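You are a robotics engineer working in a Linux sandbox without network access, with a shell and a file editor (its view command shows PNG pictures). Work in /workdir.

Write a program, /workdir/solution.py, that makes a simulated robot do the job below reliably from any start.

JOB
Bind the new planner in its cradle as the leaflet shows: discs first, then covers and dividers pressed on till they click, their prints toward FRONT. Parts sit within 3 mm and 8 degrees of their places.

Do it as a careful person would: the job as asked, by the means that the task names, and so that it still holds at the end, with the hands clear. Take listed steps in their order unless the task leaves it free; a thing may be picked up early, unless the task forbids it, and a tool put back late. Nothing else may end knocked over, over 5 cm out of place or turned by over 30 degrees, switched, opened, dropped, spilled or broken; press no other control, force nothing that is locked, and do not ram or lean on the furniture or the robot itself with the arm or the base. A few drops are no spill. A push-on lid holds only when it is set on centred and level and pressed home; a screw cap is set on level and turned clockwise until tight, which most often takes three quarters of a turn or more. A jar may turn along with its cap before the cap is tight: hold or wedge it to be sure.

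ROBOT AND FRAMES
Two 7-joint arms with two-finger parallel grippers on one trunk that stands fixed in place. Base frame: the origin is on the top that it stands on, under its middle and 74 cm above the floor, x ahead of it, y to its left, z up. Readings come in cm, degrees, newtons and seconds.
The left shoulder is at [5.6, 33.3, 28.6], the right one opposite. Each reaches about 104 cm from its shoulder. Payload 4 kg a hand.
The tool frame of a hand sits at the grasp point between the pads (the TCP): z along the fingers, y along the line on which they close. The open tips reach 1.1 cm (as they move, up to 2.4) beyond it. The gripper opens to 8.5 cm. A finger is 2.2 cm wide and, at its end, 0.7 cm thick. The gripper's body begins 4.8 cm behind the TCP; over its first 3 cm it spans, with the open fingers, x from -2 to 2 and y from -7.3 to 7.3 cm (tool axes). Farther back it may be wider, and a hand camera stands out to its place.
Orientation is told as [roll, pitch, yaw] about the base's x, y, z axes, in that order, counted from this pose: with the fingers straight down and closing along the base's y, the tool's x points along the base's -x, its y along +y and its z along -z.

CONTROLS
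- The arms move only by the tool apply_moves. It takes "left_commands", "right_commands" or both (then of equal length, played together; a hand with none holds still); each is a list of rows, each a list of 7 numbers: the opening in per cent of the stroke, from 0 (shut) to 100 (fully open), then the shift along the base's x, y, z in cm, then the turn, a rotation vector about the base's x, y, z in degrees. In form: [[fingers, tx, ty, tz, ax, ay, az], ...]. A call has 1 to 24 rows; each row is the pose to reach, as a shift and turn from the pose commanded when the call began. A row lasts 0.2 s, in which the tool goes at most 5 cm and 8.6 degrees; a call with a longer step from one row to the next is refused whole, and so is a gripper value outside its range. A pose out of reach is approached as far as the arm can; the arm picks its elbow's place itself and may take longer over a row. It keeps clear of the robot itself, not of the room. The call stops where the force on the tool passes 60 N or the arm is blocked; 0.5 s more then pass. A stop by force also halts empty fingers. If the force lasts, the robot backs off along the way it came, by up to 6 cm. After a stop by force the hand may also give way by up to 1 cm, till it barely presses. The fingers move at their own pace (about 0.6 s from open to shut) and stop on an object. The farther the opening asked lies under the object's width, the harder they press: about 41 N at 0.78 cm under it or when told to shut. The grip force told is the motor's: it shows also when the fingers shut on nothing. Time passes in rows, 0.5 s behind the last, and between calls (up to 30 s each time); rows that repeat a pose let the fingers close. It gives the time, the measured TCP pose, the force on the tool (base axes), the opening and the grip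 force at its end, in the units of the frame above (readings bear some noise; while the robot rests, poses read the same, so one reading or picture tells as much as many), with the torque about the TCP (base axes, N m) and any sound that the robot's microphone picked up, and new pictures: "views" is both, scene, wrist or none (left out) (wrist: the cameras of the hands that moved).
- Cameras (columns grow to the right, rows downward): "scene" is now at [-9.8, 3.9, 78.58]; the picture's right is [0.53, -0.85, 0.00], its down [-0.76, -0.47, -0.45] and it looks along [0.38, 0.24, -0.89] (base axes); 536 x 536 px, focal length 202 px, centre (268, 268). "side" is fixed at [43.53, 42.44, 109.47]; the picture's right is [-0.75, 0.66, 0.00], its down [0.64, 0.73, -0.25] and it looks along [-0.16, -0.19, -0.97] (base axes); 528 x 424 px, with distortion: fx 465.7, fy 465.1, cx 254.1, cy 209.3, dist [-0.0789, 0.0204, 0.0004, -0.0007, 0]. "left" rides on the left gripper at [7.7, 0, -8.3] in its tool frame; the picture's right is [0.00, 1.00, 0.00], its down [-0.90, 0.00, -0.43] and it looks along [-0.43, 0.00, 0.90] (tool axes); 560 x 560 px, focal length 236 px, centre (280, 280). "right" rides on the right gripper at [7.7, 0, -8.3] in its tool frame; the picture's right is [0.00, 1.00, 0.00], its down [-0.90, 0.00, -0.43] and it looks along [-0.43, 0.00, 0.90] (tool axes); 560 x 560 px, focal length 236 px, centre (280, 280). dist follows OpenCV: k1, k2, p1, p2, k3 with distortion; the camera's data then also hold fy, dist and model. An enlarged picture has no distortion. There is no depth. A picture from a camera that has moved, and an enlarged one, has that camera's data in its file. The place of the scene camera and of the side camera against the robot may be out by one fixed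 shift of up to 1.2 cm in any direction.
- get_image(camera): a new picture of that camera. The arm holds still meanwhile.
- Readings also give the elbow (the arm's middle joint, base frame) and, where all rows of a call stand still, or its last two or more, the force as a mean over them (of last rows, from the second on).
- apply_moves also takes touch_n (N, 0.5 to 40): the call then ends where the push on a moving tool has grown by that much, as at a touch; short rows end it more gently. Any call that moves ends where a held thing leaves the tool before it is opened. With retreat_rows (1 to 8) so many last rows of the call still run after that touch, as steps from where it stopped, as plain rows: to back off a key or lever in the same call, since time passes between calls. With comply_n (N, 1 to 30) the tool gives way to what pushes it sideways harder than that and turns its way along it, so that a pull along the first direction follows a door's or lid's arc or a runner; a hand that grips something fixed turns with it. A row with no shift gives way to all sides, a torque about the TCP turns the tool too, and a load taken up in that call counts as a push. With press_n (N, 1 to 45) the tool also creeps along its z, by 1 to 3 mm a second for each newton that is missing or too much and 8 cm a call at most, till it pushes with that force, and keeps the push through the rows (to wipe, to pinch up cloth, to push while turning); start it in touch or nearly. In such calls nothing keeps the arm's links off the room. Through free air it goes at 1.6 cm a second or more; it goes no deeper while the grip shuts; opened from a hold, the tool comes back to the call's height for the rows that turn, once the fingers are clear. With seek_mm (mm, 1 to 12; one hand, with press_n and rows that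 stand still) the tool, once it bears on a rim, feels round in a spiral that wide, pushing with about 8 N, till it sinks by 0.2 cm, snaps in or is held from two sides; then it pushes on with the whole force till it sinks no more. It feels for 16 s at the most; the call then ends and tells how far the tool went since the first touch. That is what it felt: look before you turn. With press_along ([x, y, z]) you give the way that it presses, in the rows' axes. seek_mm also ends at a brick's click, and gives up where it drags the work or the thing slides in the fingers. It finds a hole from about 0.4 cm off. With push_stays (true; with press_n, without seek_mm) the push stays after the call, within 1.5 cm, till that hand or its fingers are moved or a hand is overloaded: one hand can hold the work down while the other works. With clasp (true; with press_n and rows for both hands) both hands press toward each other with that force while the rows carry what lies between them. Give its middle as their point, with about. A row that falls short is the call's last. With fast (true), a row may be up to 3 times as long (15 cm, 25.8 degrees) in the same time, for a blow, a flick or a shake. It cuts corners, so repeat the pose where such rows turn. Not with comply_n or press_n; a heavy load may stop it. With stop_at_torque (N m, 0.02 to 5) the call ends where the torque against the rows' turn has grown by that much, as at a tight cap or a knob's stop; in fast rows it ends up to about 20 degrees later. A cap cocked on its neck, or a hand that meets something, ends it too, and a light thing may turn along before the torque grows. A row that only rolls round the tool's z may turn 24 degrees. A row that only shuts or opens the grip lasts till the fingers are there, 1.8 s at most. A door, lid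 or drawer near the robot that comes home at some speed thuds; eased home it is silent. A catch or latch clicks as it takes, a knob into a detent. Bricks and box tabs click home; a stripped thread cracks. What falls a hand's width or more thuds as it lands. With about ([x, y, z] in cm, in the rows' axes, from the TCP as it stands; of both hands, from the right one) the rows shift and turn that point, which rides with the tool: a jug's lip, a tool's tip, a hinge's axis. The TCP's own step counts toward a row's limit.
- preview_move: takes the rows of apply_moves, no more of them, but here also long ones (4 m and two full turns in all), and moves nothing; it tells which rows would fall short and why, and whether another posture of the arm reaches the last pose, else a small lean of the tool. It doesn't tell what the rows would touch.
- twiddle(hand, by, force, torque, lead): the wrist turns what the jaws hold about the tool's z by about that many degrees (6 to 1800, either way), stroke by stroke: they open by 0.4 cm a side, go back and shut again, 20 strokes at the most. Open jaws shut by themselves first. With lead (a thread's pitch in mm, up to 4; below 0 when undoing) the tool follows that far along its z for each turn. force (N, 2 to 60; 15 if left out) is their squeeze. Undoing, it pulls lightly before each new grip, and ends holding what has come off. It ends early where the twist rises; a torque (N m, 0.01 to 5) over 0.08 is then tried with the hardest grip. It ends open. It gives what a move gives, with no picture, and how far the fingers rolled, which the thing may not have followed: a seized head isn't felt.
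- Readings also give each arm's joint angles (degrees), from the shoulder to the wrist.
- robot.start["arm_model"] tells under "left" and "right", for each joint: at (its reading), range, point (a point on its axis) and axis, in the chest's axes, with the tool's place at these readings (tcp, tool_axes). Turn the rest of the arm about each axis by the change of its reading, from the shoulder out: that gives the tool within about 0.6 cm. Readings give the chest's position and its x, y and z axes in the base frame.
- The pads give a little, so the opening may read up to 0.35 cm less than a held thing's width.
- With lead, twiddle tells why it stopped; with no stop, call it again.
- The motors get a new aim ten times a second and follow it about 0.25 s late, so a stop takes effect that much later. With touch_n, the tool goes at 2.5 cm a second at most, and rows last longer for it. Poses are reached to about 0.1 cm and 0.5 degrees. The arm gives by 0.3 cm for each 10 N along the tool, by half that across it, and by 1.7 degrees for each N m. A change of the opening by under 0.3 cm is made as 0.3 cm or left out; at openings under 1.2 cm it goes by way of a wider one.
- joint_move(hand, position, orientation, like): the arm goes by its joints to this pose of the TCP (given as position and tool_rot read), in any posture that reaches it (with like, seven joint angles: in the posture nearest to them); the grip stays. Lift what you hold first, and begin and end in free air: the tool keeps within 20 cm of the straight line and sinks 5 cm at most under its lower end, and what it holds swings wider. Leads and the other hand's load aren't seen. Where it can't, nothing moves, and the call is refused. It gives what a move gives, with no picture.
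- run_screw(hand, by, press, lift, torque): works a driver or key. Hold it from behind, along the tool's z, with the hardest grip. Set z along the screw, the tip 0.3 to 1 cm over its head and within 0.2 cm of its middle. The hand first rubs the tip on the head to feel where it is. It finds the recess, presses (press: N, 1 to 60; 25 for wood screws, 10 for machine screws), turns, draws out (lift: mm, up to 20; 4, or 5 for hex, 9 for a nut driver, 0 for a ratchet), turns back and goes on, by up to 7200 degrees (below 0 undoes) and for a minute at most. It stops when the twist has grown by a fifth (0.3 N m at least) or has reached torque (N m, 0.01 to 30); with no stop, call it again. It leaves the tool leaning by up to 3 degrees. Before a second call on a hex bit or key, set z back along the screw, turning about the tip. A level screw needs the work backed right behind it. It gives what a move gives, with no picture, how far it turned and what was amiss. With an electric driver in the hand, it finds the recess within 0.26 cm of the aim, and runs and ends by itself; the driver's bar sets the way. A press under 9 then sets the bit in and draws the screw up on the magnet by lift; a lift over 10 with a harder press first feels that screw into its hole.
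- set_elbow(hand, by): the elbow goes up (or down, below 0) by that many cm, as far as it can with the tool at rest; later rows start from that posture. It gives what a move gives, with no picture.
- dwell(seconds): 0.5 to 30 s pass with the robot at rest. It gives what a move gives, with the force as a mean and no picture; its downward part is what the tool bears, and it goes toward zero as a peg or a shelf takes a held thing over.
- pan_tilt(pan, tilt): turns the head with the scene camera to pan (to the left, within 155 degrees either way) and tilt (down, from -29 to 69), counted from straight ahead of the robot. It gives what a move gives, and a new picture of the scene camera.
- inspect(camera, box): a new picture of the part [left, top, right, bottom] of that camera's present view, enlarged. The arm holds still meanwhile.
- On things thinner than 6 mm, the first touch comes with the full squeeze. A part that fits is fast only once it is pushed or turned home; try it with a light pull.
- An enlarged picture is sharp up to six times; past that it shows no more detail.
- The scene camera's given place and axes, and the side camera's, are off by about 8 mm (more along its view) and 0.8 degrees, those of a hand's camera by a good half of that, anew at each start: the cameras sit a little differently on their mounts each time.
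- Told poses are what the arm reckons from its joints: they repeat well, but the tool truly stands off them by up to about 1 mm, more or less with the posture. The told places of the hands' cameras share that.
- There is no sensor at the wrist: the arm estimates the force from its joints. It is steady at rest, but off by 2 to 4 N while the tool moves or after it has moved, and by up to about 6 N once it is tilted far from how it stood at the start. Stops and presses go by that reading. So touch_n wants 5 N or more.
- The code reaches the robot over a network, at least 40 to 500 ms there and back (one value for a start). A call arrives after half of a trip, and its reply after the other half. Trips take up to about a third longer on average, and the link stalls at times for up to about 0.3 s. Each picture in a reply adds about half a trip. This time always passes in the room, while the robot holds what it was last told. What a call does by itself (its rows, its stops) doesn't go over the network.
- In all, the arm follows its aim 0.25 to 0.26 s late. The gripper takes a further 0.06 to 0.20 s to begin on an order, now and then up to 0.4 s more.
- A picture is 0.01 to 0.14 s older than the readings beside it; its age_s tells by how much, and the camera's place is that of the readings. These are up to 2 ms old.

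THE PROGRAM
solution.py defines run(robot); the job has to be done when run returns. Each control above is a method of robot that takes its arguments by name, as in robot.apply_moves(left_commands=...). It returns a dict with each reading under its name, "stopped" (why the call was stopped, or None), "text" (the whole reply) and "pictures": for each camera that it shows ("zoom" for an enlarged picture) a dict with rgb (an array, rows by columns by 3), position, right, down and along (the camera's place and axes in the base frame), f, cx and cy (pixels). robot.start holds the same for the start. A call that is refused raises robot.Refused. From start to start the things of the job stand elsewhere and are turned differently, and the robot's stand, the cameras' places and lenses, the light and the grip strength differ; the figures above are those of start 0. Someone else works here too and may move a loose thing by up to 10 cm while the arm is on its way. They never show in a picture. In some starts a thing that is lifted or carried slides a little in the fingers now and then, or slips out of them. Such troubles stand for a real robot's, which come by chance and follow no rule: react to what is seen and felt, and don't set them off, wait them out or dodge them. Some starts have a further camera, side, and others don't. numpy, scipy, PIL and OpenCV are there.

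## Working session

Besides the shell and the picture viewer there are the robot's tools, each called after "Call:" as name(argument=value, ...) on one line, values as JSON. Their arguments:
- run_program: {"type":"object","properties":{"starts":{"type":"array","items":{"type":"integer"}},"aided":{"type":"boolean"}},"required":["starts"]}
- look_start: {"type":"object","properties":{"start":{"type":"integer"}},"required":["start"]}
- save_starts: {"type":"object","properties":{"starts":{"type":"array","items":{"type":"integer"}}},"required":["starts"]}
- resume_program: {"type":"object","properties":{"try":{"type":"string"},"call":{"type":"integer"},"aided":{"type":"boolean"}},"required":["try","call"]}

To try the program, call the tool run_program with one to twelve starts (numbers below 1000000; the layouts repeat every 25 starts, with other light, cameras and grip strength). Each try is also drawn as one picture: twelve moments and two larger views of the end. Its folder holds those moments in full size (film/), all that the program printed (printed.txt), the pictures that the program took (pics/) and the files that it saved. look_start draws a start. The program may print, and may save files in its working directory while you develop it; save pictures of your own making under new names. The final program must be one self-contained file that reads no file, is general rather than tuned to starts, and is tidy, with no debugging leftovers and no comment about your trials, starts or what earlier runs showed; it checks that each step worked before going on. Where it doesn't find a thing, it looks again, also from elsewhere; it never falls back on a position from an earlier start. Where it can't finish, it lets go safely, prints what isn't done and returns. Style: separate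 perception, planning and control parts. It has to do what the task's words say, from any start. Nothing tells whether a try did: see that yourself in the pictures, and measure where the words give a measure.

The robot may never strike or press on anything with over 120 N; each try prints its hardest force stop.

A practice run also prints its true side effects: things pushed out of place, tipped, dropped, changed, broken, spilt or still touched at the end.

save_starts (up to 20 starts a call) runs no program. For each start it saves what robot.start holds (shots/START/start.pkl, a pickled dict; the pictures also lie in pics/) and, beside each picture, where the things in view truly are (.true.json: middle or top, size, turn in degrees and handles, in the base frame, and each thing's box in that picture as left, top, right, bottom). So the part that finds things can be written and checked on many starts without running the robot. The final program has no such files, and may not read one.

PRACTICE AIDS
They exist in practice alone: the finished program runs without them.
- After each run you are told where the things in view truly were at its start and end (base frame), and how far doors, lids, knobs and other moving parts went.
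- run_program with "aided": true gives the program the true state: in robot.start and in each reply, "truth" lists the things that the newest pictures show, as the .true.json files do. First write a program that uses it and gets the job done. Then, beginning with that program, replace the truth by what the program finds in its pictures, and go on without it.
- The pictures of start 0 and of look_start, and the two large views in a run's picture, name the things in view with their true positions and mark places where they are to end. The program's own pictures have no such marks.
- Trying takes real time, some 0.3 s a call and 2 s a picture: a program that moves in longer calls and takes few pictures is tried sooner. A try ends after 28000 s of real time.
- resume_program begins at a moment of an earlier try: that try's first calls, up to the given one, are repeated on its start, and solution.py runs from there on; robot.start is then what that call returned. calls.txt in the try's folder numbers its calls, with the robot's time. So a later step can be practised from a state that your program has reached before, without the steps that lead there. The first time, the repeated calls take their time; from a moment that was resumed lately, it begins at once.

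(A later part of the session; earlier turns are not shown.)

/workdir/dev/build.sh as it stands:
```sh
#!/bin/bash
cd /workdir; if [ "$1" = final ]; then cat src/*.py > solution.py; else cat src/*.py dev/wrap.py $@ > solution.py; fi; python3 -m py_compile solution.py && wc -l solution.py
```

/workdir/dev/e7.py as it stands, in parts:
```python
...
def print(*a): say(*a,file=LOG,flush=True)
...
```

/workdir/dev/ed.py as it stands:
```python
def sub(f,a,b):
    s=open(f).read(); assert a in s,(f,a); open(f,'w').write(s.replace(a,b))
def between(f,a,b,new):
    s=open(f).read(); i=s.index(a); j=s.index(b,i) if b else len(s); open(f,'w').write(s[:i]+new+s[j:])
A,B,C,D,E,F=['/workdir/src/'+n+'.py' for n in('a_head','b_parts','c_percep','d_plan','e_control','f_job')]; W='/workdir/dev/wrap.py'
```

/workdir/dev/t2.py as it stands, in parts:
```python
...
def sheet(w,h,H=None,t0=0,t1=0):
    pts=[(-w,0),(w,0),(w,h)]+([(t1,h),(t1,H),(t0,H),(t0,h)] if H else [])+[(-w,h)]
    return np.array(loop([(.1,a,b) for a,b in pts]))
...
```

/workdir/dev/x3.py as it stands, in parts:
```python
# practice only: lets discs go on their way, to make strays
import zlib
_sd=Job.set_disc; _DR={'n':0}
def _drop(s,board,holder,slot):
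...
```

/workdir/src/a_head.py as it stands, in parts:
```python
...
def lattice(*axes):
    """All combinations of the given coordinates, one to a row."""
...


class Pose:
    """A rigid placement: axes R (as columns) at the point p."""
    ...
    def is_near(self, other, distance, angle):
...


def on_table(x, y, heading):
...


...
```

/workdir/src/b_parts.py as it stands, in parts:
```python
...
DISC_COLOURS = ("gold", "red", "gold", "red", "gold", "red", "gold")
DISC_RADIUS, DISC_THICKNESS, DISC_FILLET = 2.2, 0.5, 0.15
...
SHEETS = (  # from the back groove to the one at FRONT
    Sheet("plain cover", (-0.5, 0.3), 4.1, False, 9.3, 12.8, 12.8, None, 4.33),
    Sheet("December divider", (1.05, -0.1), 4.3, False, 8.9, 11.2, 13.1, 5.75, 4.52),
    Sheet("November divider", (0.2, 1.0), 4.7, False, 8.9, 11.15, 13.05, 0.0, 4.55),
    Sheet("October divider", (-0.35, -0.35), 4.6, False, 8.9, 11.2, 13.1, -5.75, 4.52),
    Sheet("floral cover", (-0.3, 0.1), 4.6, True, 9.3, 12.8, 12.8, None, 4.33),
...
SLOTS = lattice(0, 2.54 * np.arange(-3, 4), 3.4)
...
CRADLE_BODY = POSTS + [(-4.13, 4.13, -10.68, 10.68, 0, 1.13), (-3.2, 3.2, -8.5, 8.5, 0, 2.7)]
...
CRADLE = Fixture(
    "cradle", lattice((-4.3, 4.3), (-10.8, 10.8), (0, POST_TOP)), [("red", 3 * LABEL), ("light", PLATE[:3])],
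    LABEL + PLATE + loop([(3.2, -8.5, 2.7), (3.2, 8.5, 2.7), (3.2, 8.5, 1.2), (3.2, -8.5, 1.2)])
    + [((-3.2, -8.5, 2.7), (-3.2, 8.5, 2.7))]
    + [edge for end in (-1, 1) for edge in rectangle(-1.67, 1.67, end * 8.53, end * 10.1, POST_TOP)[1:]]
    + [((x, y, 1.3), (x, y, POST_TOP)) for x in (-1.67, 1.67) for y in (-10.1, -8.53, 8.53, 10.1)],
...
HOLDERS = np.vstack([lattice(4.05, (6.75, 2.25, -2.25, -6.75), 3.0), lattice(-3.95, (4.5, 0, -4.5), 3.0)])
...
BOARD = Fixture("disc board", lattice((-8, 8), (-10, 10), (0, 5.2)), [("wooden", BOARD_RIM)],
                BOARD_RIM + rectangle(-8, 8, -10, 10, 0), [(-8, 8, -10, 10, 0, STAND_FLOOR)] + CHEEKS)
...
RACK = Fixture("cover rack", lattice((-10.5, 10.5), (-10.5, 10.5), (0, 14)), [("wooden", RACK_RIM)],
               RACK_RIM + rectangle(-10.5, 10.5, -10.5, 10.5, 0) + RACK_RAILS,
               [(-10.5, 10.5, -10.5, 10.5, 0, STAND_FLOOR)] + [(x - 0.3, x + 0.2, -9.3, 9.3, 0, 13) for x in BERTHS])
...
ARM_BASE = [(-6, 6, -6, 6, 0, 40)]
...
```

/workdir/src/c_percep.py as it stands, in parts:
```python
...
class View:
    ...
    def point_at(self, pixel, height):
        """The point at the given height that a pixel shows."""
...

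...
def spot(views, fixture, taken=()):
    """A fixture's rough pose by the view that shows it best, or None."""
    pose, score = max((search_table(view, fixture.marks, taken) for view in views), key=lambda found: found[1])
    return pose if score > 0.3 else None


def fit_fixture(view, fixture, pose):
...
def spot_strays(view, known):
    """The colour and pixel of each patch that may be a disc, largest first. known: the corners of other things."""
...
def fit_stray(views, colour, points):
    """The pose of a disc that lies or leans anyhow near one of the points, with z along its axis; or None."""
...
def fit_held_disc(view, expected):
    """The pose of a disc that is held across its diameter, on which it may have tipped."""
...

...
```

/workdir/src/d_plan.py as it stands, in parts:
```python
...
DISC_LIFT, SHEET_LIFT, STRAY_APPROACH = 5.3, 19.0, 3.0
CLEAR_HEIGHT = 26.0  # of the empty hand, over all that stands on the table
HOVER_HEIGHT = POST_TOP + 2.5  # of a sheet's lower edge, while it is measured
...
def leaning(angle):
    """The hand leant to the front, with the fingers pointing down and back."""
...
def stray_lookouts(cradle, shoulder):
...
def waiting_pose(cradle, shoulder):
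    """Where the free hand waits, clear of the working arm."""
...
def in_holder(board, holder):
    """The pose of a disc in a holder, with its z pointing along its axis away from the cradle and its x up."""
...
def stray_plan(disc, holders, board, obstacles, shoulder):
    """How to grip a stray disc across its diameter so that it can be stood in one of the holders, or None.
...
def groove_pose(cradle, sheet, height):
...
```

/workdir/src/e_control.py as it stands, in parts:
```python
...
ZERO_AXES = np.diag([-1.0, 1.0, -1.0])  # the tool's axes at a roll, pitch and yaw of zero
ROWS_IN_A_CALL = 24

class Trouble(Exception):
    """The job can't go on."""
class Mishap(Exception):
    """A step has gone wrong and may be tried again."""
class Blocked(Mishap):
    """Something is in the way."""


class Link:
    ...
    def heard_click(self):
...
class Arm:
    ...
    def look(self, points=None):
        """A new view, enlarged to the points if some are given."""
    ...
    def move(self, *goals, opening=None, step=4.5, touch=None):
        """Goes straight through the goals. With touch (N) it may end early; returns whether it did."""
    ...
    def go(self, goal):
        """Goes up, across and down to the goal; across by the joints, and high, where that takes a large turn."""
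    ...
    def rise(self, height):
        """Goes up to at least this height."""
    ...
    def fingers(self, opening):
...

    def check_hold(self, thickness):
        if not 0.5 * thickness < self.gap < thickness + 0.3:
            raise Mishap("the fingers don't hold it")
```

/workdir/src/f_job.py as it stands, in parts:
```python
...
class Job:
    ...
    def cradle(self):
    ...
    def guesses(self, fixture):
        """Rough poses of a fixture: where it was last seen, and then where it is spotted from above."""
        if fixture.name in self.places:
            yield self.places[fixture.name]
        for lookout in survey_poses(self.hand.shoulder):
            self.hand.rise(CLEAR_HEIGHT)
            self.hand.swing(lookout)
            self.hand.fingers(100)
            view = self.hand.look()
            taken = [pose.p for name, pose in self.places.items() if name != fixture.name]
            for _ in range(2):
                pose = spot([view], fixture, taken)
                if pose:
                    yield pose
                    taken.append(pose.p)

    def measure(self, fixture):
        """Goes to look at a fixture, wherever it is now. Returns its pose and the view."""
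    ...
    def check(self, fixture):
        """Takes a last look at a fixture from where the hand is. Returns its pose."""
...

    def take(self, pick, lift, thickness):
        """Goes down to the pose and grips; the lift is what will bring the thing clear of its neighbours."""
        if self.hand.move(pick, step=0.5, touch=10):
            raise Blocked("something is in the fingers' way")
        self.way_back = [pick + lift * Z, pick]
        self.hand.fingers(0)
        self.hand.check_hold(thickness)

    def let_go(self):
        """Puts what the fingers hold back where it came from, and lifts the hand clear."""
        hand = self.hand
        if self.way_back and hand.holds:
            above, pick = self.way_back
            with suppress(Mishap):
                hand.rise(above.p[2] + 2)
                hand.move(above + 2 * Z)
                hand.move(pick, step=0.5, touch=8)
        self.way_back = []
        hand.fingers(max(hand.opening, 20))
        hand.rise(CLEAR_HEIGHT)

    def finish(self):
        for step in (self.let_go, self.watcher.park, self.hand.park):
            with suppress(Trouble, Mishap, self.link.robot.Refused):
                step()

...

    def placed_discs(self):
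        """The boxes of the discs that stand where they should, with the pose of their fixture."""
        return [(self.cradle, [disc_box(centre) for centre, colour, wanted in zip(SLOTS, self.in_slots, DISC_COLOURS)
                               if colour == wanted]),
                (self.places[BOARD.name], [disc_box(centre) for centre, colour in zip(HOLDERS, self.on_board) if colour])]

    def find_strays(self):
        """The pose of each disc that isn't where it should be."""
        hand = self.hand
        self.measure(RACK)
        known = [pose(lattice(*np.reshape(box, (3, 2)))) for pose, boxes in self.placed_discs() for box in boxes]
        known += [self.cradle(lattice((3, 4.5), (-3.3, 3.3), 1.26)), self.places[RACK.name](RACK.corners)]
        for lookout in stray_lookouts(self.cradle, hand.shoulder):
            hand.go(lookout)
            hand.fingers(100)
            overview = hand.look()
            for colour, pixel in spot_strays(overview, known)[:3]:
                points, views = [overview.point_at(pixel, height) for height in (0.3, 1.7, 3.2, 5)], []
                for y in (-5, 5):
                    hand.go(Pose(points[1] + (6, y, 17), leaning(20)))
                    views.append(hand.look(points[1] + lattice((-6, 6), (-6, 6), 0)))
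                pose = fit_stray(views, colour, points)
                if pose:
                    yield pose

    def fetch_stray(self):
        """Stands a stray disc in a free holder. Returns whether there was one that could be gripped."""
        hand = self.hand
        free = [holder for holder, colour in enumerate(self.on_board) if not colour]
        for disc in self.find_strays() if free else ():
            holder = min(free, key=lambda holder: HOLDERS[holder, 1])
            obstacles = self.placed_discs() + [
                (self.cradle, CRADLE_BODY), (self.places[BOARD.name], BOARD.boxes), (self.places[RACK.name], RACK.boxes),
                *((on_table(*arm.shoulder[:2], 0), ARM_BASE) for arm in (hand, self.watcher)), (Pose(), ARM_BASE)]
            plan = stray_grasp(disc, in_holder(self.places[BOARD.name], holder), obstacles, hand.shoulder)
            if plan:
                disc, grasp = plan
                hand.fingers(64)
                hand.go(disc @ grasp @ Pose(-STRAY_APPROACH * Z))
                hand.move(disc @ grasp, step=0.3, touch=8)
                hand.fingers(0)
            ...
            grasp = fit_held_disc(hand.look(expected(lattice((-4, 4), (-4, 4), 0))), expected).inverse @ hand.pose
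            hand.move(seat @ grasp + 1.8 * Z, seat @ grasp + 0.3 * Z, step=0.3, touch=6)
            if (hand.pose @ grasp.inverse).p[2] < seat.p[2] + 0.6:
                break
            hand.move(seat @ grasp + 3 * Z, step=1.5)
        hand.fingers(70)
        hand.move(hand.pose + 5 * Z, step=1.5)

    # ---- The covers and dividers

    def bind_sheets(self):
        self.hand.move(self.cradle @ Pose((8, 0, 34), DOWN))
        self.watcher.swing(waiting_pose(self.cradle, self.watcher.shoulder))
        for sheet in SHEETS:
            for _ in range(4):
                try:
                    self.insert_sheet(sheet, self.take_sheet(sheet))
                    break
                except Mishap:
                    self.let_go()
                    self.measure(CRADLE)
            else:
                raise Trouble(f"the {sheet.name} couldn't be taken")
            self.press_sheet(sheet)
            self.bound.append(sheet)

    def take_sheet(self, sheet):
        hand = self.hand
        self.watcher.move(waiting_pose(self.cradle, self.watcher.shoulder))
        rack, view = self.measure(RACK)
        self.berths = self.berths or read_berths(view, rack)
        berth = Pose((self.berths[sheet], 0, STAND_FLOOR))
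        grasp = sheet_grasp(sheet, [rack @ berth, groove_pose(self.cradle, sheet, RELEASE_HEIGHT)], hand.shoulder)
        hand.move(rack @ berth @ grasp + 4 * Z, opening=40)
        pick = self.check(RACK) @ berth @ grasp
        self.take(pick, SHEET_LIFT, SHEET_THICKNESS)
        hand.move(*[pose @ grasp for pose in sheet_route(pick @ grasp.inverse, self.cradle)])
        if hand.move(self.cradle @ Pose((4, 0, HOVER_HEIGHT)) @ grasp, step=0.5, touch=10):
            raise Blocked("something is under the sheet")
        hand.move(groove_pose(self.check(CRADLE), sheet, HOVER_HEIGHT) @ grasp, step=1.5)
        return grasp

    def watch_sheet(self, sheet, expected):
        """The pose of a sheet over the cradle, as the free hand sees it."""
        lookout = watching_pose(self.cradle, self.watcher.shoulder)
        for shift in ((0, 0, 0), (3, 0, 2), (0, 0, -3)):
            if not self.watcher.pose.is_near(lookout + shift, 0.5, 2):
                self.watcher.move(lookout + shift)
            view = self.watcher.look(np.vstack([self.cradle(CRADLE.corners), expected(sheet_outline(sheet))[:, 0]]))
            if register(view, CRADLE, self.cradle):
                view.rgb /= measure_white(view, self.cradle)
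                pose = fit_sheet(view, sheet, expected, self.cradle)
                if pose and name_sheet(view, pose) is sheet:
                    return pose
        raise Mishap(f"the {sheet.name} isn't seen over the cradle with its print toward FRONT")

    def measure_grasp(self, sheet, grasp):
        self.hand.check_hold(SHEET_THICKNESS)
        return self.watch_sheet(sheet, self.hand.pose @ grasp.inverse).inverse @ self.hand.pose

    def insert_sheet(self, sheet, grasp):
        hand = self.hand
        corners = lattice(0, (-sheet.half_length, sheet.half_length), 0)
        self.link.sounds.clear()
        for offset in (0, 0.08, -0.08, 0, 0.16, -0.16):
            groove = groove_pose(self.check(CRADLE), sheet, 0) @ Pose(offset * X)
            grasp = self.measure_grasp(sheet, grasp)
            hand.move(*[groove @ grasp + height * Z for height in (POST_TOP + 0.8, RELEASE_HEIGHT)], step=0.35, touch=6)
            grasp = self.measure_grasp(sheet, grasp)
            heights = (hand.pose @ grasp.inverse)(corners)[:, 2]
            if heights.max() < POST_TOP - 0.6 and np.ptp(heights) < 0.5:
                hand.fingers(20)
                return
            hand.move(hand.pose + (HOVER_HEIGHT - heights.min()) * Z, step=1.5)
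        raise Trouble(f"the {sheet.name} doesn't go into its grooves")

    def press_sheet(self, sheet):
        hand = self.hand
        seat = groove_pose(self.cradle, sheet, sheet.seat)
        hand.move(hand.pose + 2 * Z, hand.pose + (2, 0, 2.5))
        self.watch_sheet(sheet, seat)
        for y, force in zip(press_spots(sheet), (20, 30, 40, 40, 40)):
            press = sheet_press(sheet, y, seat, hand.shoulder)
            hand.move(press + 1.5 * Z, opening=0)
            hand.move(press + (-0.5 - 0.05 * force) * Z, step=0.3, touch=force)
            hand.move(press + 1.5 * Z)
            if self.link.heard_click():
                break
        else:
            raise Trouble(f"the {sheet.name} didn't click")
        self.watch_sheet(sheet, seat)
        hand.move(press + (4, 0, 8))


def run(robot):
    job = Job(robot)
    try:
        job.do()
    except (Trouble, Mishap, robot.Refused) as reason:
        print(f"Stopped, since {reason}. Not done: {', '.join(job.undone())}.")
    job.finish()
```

```bash
cd /workdir && cat > /tmp/e.py <<'E'
exec(open('dev/ed.py').read())
between(E,"    def check_hold(",None,'''    def release(self):
        """Opens the fingers a little wider than they are."""
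        self.fingers(min(100, round(100 * (self.gap + 1.2) / FULL_GAP)))

    def check_hold(self, thickness):
        if not 0.8 * thickness - 0.06 < self.gap < thickness + 0.3:
            raise Mishap("the fingers don't hold it")


''')
sub(E,"ROWS_IN_A_CALL = 24","ROWS_IN_A_CALL, FULL_GAP = 24, 8.5")
sub(E,'''    """Something is in the way."""''','''    """Something is in the way, so that the same step would fail again."""''')
sub(E,'''    def check_hold(self, thickness):
        if not 0.8 * thickness - 0.06 < self.gap < thickness + 0.3:
            raise Mishap("the fingers don't hold it")
''','''    def check_hold(self, thickness, failure=Mishap):
        if not max(thickness / 2, thickness - 0.5) < self.gap < thickness + 0.3:
            raise failure("the fingers don't hold it")
''')
between(F,"    def take(self","    def finish(",'''    def take(self, pick, lift, thickness):
        """Goes gently to the pose and grips; the lift is what will bring the thing clear of its neighbours."""
        hand = self.hand
        if hand.move(pick, step=0.5, touch=10) and not hand.pose.is_near(pick, 0.3, 3):
            raise Blocked("something is in the fingers' way")
        hand.fingers(0)
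        hand.check_hold(thickness, Blocked)
        self.way_back = [pick + lift * Z, pick]

    def let_go(self):
        """Puts what the fingers hold back where it came from, and lifts the hand clear."""
        hand = self.hand
        if self.way_back and hand.holds:
            above, pick = self.way_back
            with suppress(Mishap):
                hand.go(above + 2 * Z)
                hand.move(pick, step=0.5, touch=8)
        hand.release()
        hand.rise(CLEAR_HEIGHT)

''')
sub(F,"""        hand = self.hand
        if hand.move(pick, step=0.5, touch=10) and""","""        hand, self.way_back = self.hand, []
        if hand.move(pick, step=0.5, touch=10) and""")
between(F,"    def placed_discs(","    # ---- The covers",'''    def placed_discs(self):
        """The boxes of the discs that stand where they should, with the pose of their fixture."""
        slots = [centre for centre, colour, wanted in zip(SLOTS, self.in_slots, DISC_COLOURS) if colour == wanted]
        holders = [centre for centre, colour in zip(HOLDERS, self.on_board) if colour]
        return [(self.cradle, list(map(disc_box, slots))), (self.places[BOARD.name], list(map(disc_box, holders)))]

    def obstacles(self):
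        bases = [Pose()] + [on_table(*arm.shoulder[:2], 0) for arm in (self.hand, self.watcher)]
        return (self.placed_discs() + [(base, ARM_BASE) for base in bases] + [(self.cradle, CRADLE_BODY)]
                + [(self.places[stand.name], stand.boxes) for stand in (BOARD, RACK)])

    def find_strays(self):
        """The pose of each disc that isn't where it should be."""
        hand = self.hand
        rack, _ = self.measure(RACK)
        known = [pose(lattice(*np.reshape(box, (3, 2)))) for pose, boxes in self.placed_discs() for box in boxes]
        known += [self.cradle(lattice((3, 4.5), (-3.3, 3.3), 1.26)), rack(RACK.corners)]
        for lookout in stray_lookouts(self.cradle, hand.shoulder):
            hand.go(lookout)
            hand.fingers(100)
            overview = hand.look()
            for colour, pixel in spot_strays(overview, known)[:3]:
                points, views = [overview.point_at(pixel, height) for height in (0.3, 1.7, 3.2, 5)], []
                for y in (-5, 5):
                    hand.go(Pose(points[1] + (6, y, 17), leaning(20)))
                    views.append(hand.look(points[1] + lattice((-6, 6), (-6, 6), 0)))
                pose = fit_stray(views, colour, points)
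                if pose:
                    yield pose
                    known.append(pose(lattice((-2.6, 2.6), (-2.6, 2.6), (-0.6, 0.6))))

    def fetch_stray(self):
        """Stands a stray disc in a free holder. Returns whether there was one that could be gripped."""
        hand = self.hand
        free = [holder for holder in STRAY_HOLDERS if not self.on_board[holder]]
        for disc in self.find_strays() if free else ():
            plan = stray_plan(disc, free, self.places[BOARD.name], self.obstacles(), hand.shoulder)
            if plan:
                disc, grasp, holder = plan
                hand.fingers(64)
                hand.go(disc @ grasp @ Pose(-STRAY_APPROACH * Z))
                self.take(disc @ grasp, DISC_LIFT, 2 * DISC_RADIUS)
                hand.move(hand.pose + DISC_LIFT * Z, step=1.5)
                self.stand_disc(grasp, holder)
                return True
        return False

    def stand_disc(self, grasp, holder):
        """Stands a disc that is held across its diameter in the holder."""
        hand = self.hand
        hand.rise(14)
        hand.go(in_holder(self.places[BOARD.name], holder) @ grasp + 3 * Z)
        for offset in (0, 0.12, -0.12, 0.24, -0.24):
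            hand.check_hold(2 * DISC_RADIUS)
            seat = in_holder(self.check(BOARD), holder) @ Pose(offset * Z)
            expected = hand.pose @ grasp.inverse
            grasp = fit_held_disc(hand.look(expected(lattice((-4, 4), (-4, 4), 0))), expected).inverse @ hand.pose
            hand.move(seat @ grasp + 1.8 * Z, seat @ grasp + 0.3 * Z, step=0.3, touch=6)
            if (hand.pose @ grasp.inverse).p[2] < seat.p[2] + 0.6:
                hand.release()
                hand.move(hand.pose + 5 * Z, step=1.5)
                return
            hand.move(seat @ grasp + 3 * Z, step=1.5)
        raise Mishap("the disc doesn't go into the holder")

''')
between(F,"        for sheet in SHEETS:\n            for _ in range(4):","    def take_sheet(",'''        for sheet in SHEETS:
            self.place_sheet(sheet)
            self.press_sheet(sheet)
            self.bound.append(sheet)

    def place_sheet(self, sheet):
        """Stands a sheet in its grooves, on the discs."""
        for _ in range(5):
            try:
                self.insert_sheet(sheet, self.take_sheet(sheet))
            except Mishap:
                self.watcher.move(waiting_pose(self.cradle, self.watcher.shoulder))
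                self.let_go()
                self.measure(CRADLE)
                self.hand.rise(CLEAR_HEIGHT)
            if self.stands_in_grooves(sheet):
                return
        raise Trouble(f"the {sheet.name} couldn't be brought into its grooves")

''')
sub(F,"    def measure_grasp(self",'''    def stands_in_grooves(self, sheet):
        seat = groove_pose(self.cradle, sheet, sheet.seat)
        return any(pose.is_near(seat, 0.7, 2.5) for pose in self.watch_sheet(sheet, seat))

    def measure_grasp(self''')
sub(F,'''        """The pose of a sheet over the cradle, as the free hand sees it."""''','''        """The pose of a sheet over the cradle, from each place where the free hand sees it and its print."""''')
sub(F,'''                    return pose
        raise Mishap(f"the {sheet.name} isn't seen over the cradle with its print toward FRONT")
''','''                    yield pose
''')
sub(F,'''        return self.watch_sheet(sheet, self.hand.pose @ grasp.inverse).inverse @ self.hand.pose
''','''        for pose in self.watch_sheet(sheet, self.hand.pose @ grasp.inverse):
            return pose.inverse @ self.hand.pose
        raise Mishap(f"the {sheet.name} isn't seen in the fingers with its print toward FRONT")
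''')
sub(F,'''                hand.fingers(20)
                return
''','''                hand.release()
                hand.move(hand.pose + 2 * Z, hand.pose + (2, 0, 2.5))
                return
''')
sub(F,'''        hand.move(hand.pose + 2 * Z, hand.pose + (2, 0, 2.5))
        self.watch_sheet(sheet, seat)
''','')
sub(F,'''raise Trouble(f"the {sheet.name} doesn't go into its grooves")''','''raise Mishap(f"the {sheet.name} doesn't go into its grooves")''')
between(F,"            if self.link.heard_click():","\n\ndef run(",'''            if self.link.heard_click() and self.stands_in_grooves(sheet):
                hand.move(press + (4, 0, 8))
                return
        raise Trouble(f"the {sheet.name} didn't click home")
''')
sub(D,"CLEAR_HEIGHT = 26.0","STRAY_HOLDERS = (3, 2, 1, 0, 6, 5, 4)  # those that are easiest to come to first\nCLEAR_HEIGHT = 26.0")
E
python3 /tmp/e.py; dev/build.sh dev/x3.py; grep -h "heard" runs/01[568]_*/log.txt | sed 's/.*heard/heard/' | sort | uniq -c
```

```text
1310 solution.py
     44 heard: snap
      1 heard: thud, thud
```

Call:
run_program(starts=[0,9,13,16], aided=true)

```text
start 0: the program ran to its end; ended at 571 s after 337 calls; force stops 0; side effects: none; picture: runs/021_start0/film.png
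truly, at the start (base frame, cm): binding cradle middle [18.0, 23.0, 3.6], turned 90.0 degrees; gold binding disc middle [25.3, -1.1, 3.0], turned -178.0 degrees; red binding disc middle [25.8, -14.6, 3.0], turned -178.0 degrees; gold binding disc middle [17.4, -3.6, 3.0], turned -178.0 degrees; red binding disc middle [17.5, -8.1, 3.0], turned -178.0 degrees; gold binding disc middle [25.6, -10.1, 3.0], turned -178.0 degrees; red binding disc middle [25.4, -5.6, 3.0], turned -178.0 degrees; gold binding disc middle [17.7, -12.6, 3.0], turned -178.0 degrees; plain cover middle [25.3, 52.7, 7.2], turned 73.0 degrees; december divider middle [17.3, 55.1, 7.4], turned 73.0 degrees; november divider middle [29.0, 51.6, 7.3], turned 73.0 degrees; october divider middle [12.9, 56.4, 7.4], turned 73.0 degrees; floral cover middle [21.3, 53.9, 7.2], turned 73.0 degrees; disc board middle [21.4, -8.0, 1.0], turned 92.0 degrees; cover rack middle [21.1, 54.0, 1.7], turned 73.0 degrees
truly, at the end (base frame, cm): binding cradle middle [18.0, 23.0, 3.6], turned 90.0 degrees; gold binding disc middle [17.9, 25.6, 3.4], turned 0.0 degrees; red binding disc middle [-34.9, -18.3, 2.2], turned 20.0 degrees; gold binding disc middle [18.1, 15.4, 3.4], turned 0.0 degrees; red binding disc middle [18.0, 28.1, 3.4], turned 0.0 degrees; gold binding disc middle [17.8, 20.5, 3.4], turned 0.0 degrees; red binding disc middle [18.2, 17.9, 3.4], turned -180.0 degrees; gold binding disc middle [17.9, 30.6, 3.4], turned 0.0 degrees; plain cover middle [25.3, 52.7, 7.2], turned 73.0 degrees; december divider middle [17.3, 55.1, 7.4], turned 73.0 degrees; november divider middle [29.0, 51.6, 7.3], turned 73.0 degrees; october divider middle [12.9, 56.4, 7.4], turned 73.0 degrees; floral cover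 middle [21.3, 53.9, 7.2], turned 73.0 degrees
Stopped, since a disc is missing. Not done: red disc 4, plain cover, December divider, November divider, October divider, floral cover.

start 9: the program ran to its end; ended at 532 s after 330 calls; force stops 0; side effects: none; picture: runs/021_start9/film.png
truly, at the start (base frame, cm): binding cradle middle [18.0, 33.0, 3.6], turned 90.0 degrees; gold binding disc middle [25.5, 9.7, 3.0], turned -172.0 degrees; red binding disc middle [27.4, -3.7, 3.0], turned -172.0 degrees; gold binding disc middle [17.9, 6.4, 3.0], turned -172.0 degrees; red binding disc middle [18.5, 1.9, 3.0], turned -172.0 degrees; gold binding disc middle [26.7, 0.8, 3.0], turned -172.0 degrees; red binding disc middle [26.1, 5.2, 3.0], turned -172.0 degrees; gold binding disc middle [19.1, -2.5, 3.0], turned -172.0 degrees; plain cover middle [25.9, 63.5, 7.2], turned 81.0 degrees; december divider middle [17.6, 64.9, 7.4], turned 81.0 degrees; november divider middle [29.7, 62.9, 7.3], turned 81.0 degrees; october divider middle [13.1, 65.6, 7.4], turned 81.0 degrees; floral cover middle [21.7, 64.2, 7.2], turned 81.0 degrees; disc board middle [22.4, 2.5, 1.0], turned 98.0 degrees; cover rack middle [21.6, 64.2, 1.7], turned 81.0 degrees; binding leaflet middle [-12.5, 37.1, 13.3], turned 97.0 degrees
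truly, at the end (base frame, cm): binding cradle middle [18.0, 33.0, 3.6], turned 90.0 degrees; gold binding disc middle [17.9, 35.6, 3.4], turned 0.0 degrees; red binding disc middle [18.2, 38.1, 3.4], turned 180.0 degrees; gold binding disc middle [18.0, 25.4, 3.4], turned 0.0 degrees; red binding disc middle [18.0, 33.0, 3.4], turned 0.0 degrees; gold binding disc middle [18.2, 30.4, 3.4], turned 0.0 degrees; red binding disc middle [18.2, 27.9, 3.4], turned -180.0 degrees; gold binding disc middle [18.2, 40.6, 3.4], turned 0.0 degrees; plain cover middle [25.9, 63.5, 7.2], turned 81.0 degrees; december divider middle [17.6, 64.9, 7.4], turned 81.0 degrees; november divider middle [29.7, 62.9, 7.3], turned 81.0 degrees; october divider middle [13.1, 65.6, 7.4], turned 81.0 degrees; floral cover middle [21.7, 64.2, 7.2], turned 81.0 degrees

start 13: the program ran to its end; ended at 679 s after 344 calls; force stops 0; side effects: pl disc5 on the floor; picture: runs/021_start13/film.png
truly, at the start (base frame, cm): binding cradle middle [18.0, -32.0, 3.6], turned 90.0 degrees; gold binding disc middle [26.1, -56.3, 3.0], turned 180.0 degrees; red binding disc middle [26.1, -69.8, 3.0], turned 180.0 degrees; gold binding disc middle [18.1, -58.5, 3.0], turned 180.0 degrees; red binding disc middle [18.1, -63.0, 3.0], turned 180.0 degrees; gold binding disc middle [26.1, -65.3, 3.0], turned 180.0 degrees; red binding disc middle [26.1, -60.8, 3.0], turned 180.0 degrees; gold binding disc middle [18.1, -67.5, 3.0], turned 180.0 degrees; plain cover middle [27.0, -2.4, 7.2], turned 113.0 degrees; december divider middle [19.3, -5.7, 7.4], turned 113.0 degrees; november divider middle [30.6, -0.9, 7.3], turned 113.0 degrees; october divider middle [15.1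, -7.4, 7.4], turned 113.0 degrees; floral cover middle [23.2, -4.0, 7.2], turned 113.0 degrees; cover rack middle [23.0, -4.1, 1.7], turned 113.0 degrees; disc board middle [22.0, -63.0, 1.0], turned 90.0 degrees
truly, at the end (base frame, cm): binding cradle middle [18.0, -32.0, 3.6], turned 90.0 degrees; gold binding disc middle [18.1, -29.5, 3.4], turned 0.0 degrees; red binding disc middle [18.1, -37.1, 3.4], turned -180.0 degrees; gold binding disc middle [17.9, -34.6, 3.4], turned 0.0 degrees; red binding disc middle [18.0, -26.9, 3.4], turned -180.0 degrees; gold binding disc middle [18.2, -39.6, 3.4], turned 0.0 degrees; red binding disc middle [229.8, -19.0, -71.8], turned -25.0 degrees; gold binding disc middle [18.0, -24.4, 3.4], turned 0.0 degrees; plain cover middle [27.0, -2.4, 7.2], turned 113.0 degrees; december divider middle [19.3, -5.7, 7.4], turned 113.0 degrees; november divider middle [30.6, -0.9, 7.3], turned 113.0 degrees; october divider middle [15.1, -7.4, 7.4], turned 113.0 degrees; floral cover middle [23.2, -4.0, 7.2], turned 113.0 degrees
Stopped, since a disc is missing. Not done: red disc 4, plain cover, December divider, November divider, October divider, floral cover.

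start 16: the program ran to its end; ended at 661 s after 330 calls; force stops 0; side effects: none; picture: runs/021_start16/film.png
truly, at the start (base frame, cm): binding cradle middle [18.0, -27.0, 3.6], turned 90.0 degrees; gold binding disc middle [26.1, -51.3, 3.0], turned 180.0 degrees; red binding disc middle [26.1, -64.8, 3.0], turned 180.0 degrees; gold binding disc middle [18.1, -53.5, 3.0], turned 180.0 degrees; red binding disc middle [18.1, -58.0, 3.0], turned 180.0 degrees; gold binding disc middle [26.1, -60.3, 3.0], turned 180.0 degrees; red binding disc middle [26.1, -55.8, 3.0], turned 180.0 degrees; gold binding disc middle [18.1, -62.5, 3.0], turned 180.0 degrees; plain cover middle [25.5, 4.5, 7.2], turned 116.0 degrees; december divider middle [18.0, 0.8, 7.4], turned 116.0 degrees; november divider middle [29.0, 6.1, 7.3], turned 116.0 degrees; october divider middle [13.8, -1.1, 7.4], turned 116.0 degrees; floral cover middle [21.7, 2.7, 7.2], turned 116.0 degrees; disc board middle [22.0, -58.0, 1.0], turned 90.0 degrees
truly, at the end (base frame, cm): binding cradle middle [18.0, -27.0, 3.6], turned 90.0 degrees; gold binding disc middle [17.9, -24.5, 3.4], turned 0.0 degrees; red binding disc middle [18.0, -22.0, 3.4], turned 0.0 degrees; gold binding disc middle [17.9, -34.6, 3.4], turned -1.0 degrees; red binding disc middle [17.9, -27.0, 3.4], turned 0.0 degrees; gold binding disc middle [18.1, -29.6, 3.4], turned 0.0 degrees; red binding disc middle [18.2, -32.1, 3.4], turned -180.0 degrees; gold binding disc middle [17.8, -19.4, 3.4], turned 0.0 degrees; plain cover middle [25.5, 4.5, 7.2], turned 116.0 degrees; december divider middle [18.0, 0.8, 7.4], turned 116.0 degrees; november divider middle [29.0, 6.1, 7.3], turned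 116.0 degrees; october divider middle [13.8, -1.1, 7.4], turned 116.0 degrees; floral cover middle [21.7, 2.7, 7.2], turned 116.0 degrees
```

```bash
cd /workdir; dev/build.sh; cat dev/s.py
```

```text
1292 solution.py
import sys,re,glob,pickle,numpy as np
for d in sorted(sum([glob.glob(f'/workdir/runs/{a}_*' if '_' not in a else f'/workdir/runs/{a}') for a in sys.argv[1:]],[]),key=lambda s:(s.split('/')[-1][:3],int(re.findall(r'start(\d+)',s)[0]))):
    L=open(d+'/log.txt').read().split('\n'); n=0; ev=[]; sc={}; stops={}
    for l in L:
        m=re.match(r'(\d+) (\w+)',l)
        if m: n=int(m[1]); who=m[2]
        if '!!' in l: ev.append(f'{n}:'+l[5:].split('[')[0].strip()[:60]+'@'+l.split("'")[-4])
        if 'REFUSED' in l or 'Error' in l: ev.append(l[:90])
        if 'thud' in l: ev.append(f'{n}:thud')
        if 'STOP' in l: stops[who]=stops.get(who,0)+1
        m=re.match(r'  \* (search_table|fit_fixture|refit|register|calibrate|fit_sheet) (?:\(?<.*?>\)?|True) (\d\.\d+)',l)
        if m: sc.setdefault(m[1],[]).append(float(m[2]))
    print(d.split('/')[-1],n,'calls',L[-2].split()[-1],'s | stops',stops,'| min',' '.join(f'{k[:7]} {min(v)}' for k,v in sc.items()))
    for e in ev: print('     ',e)
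```

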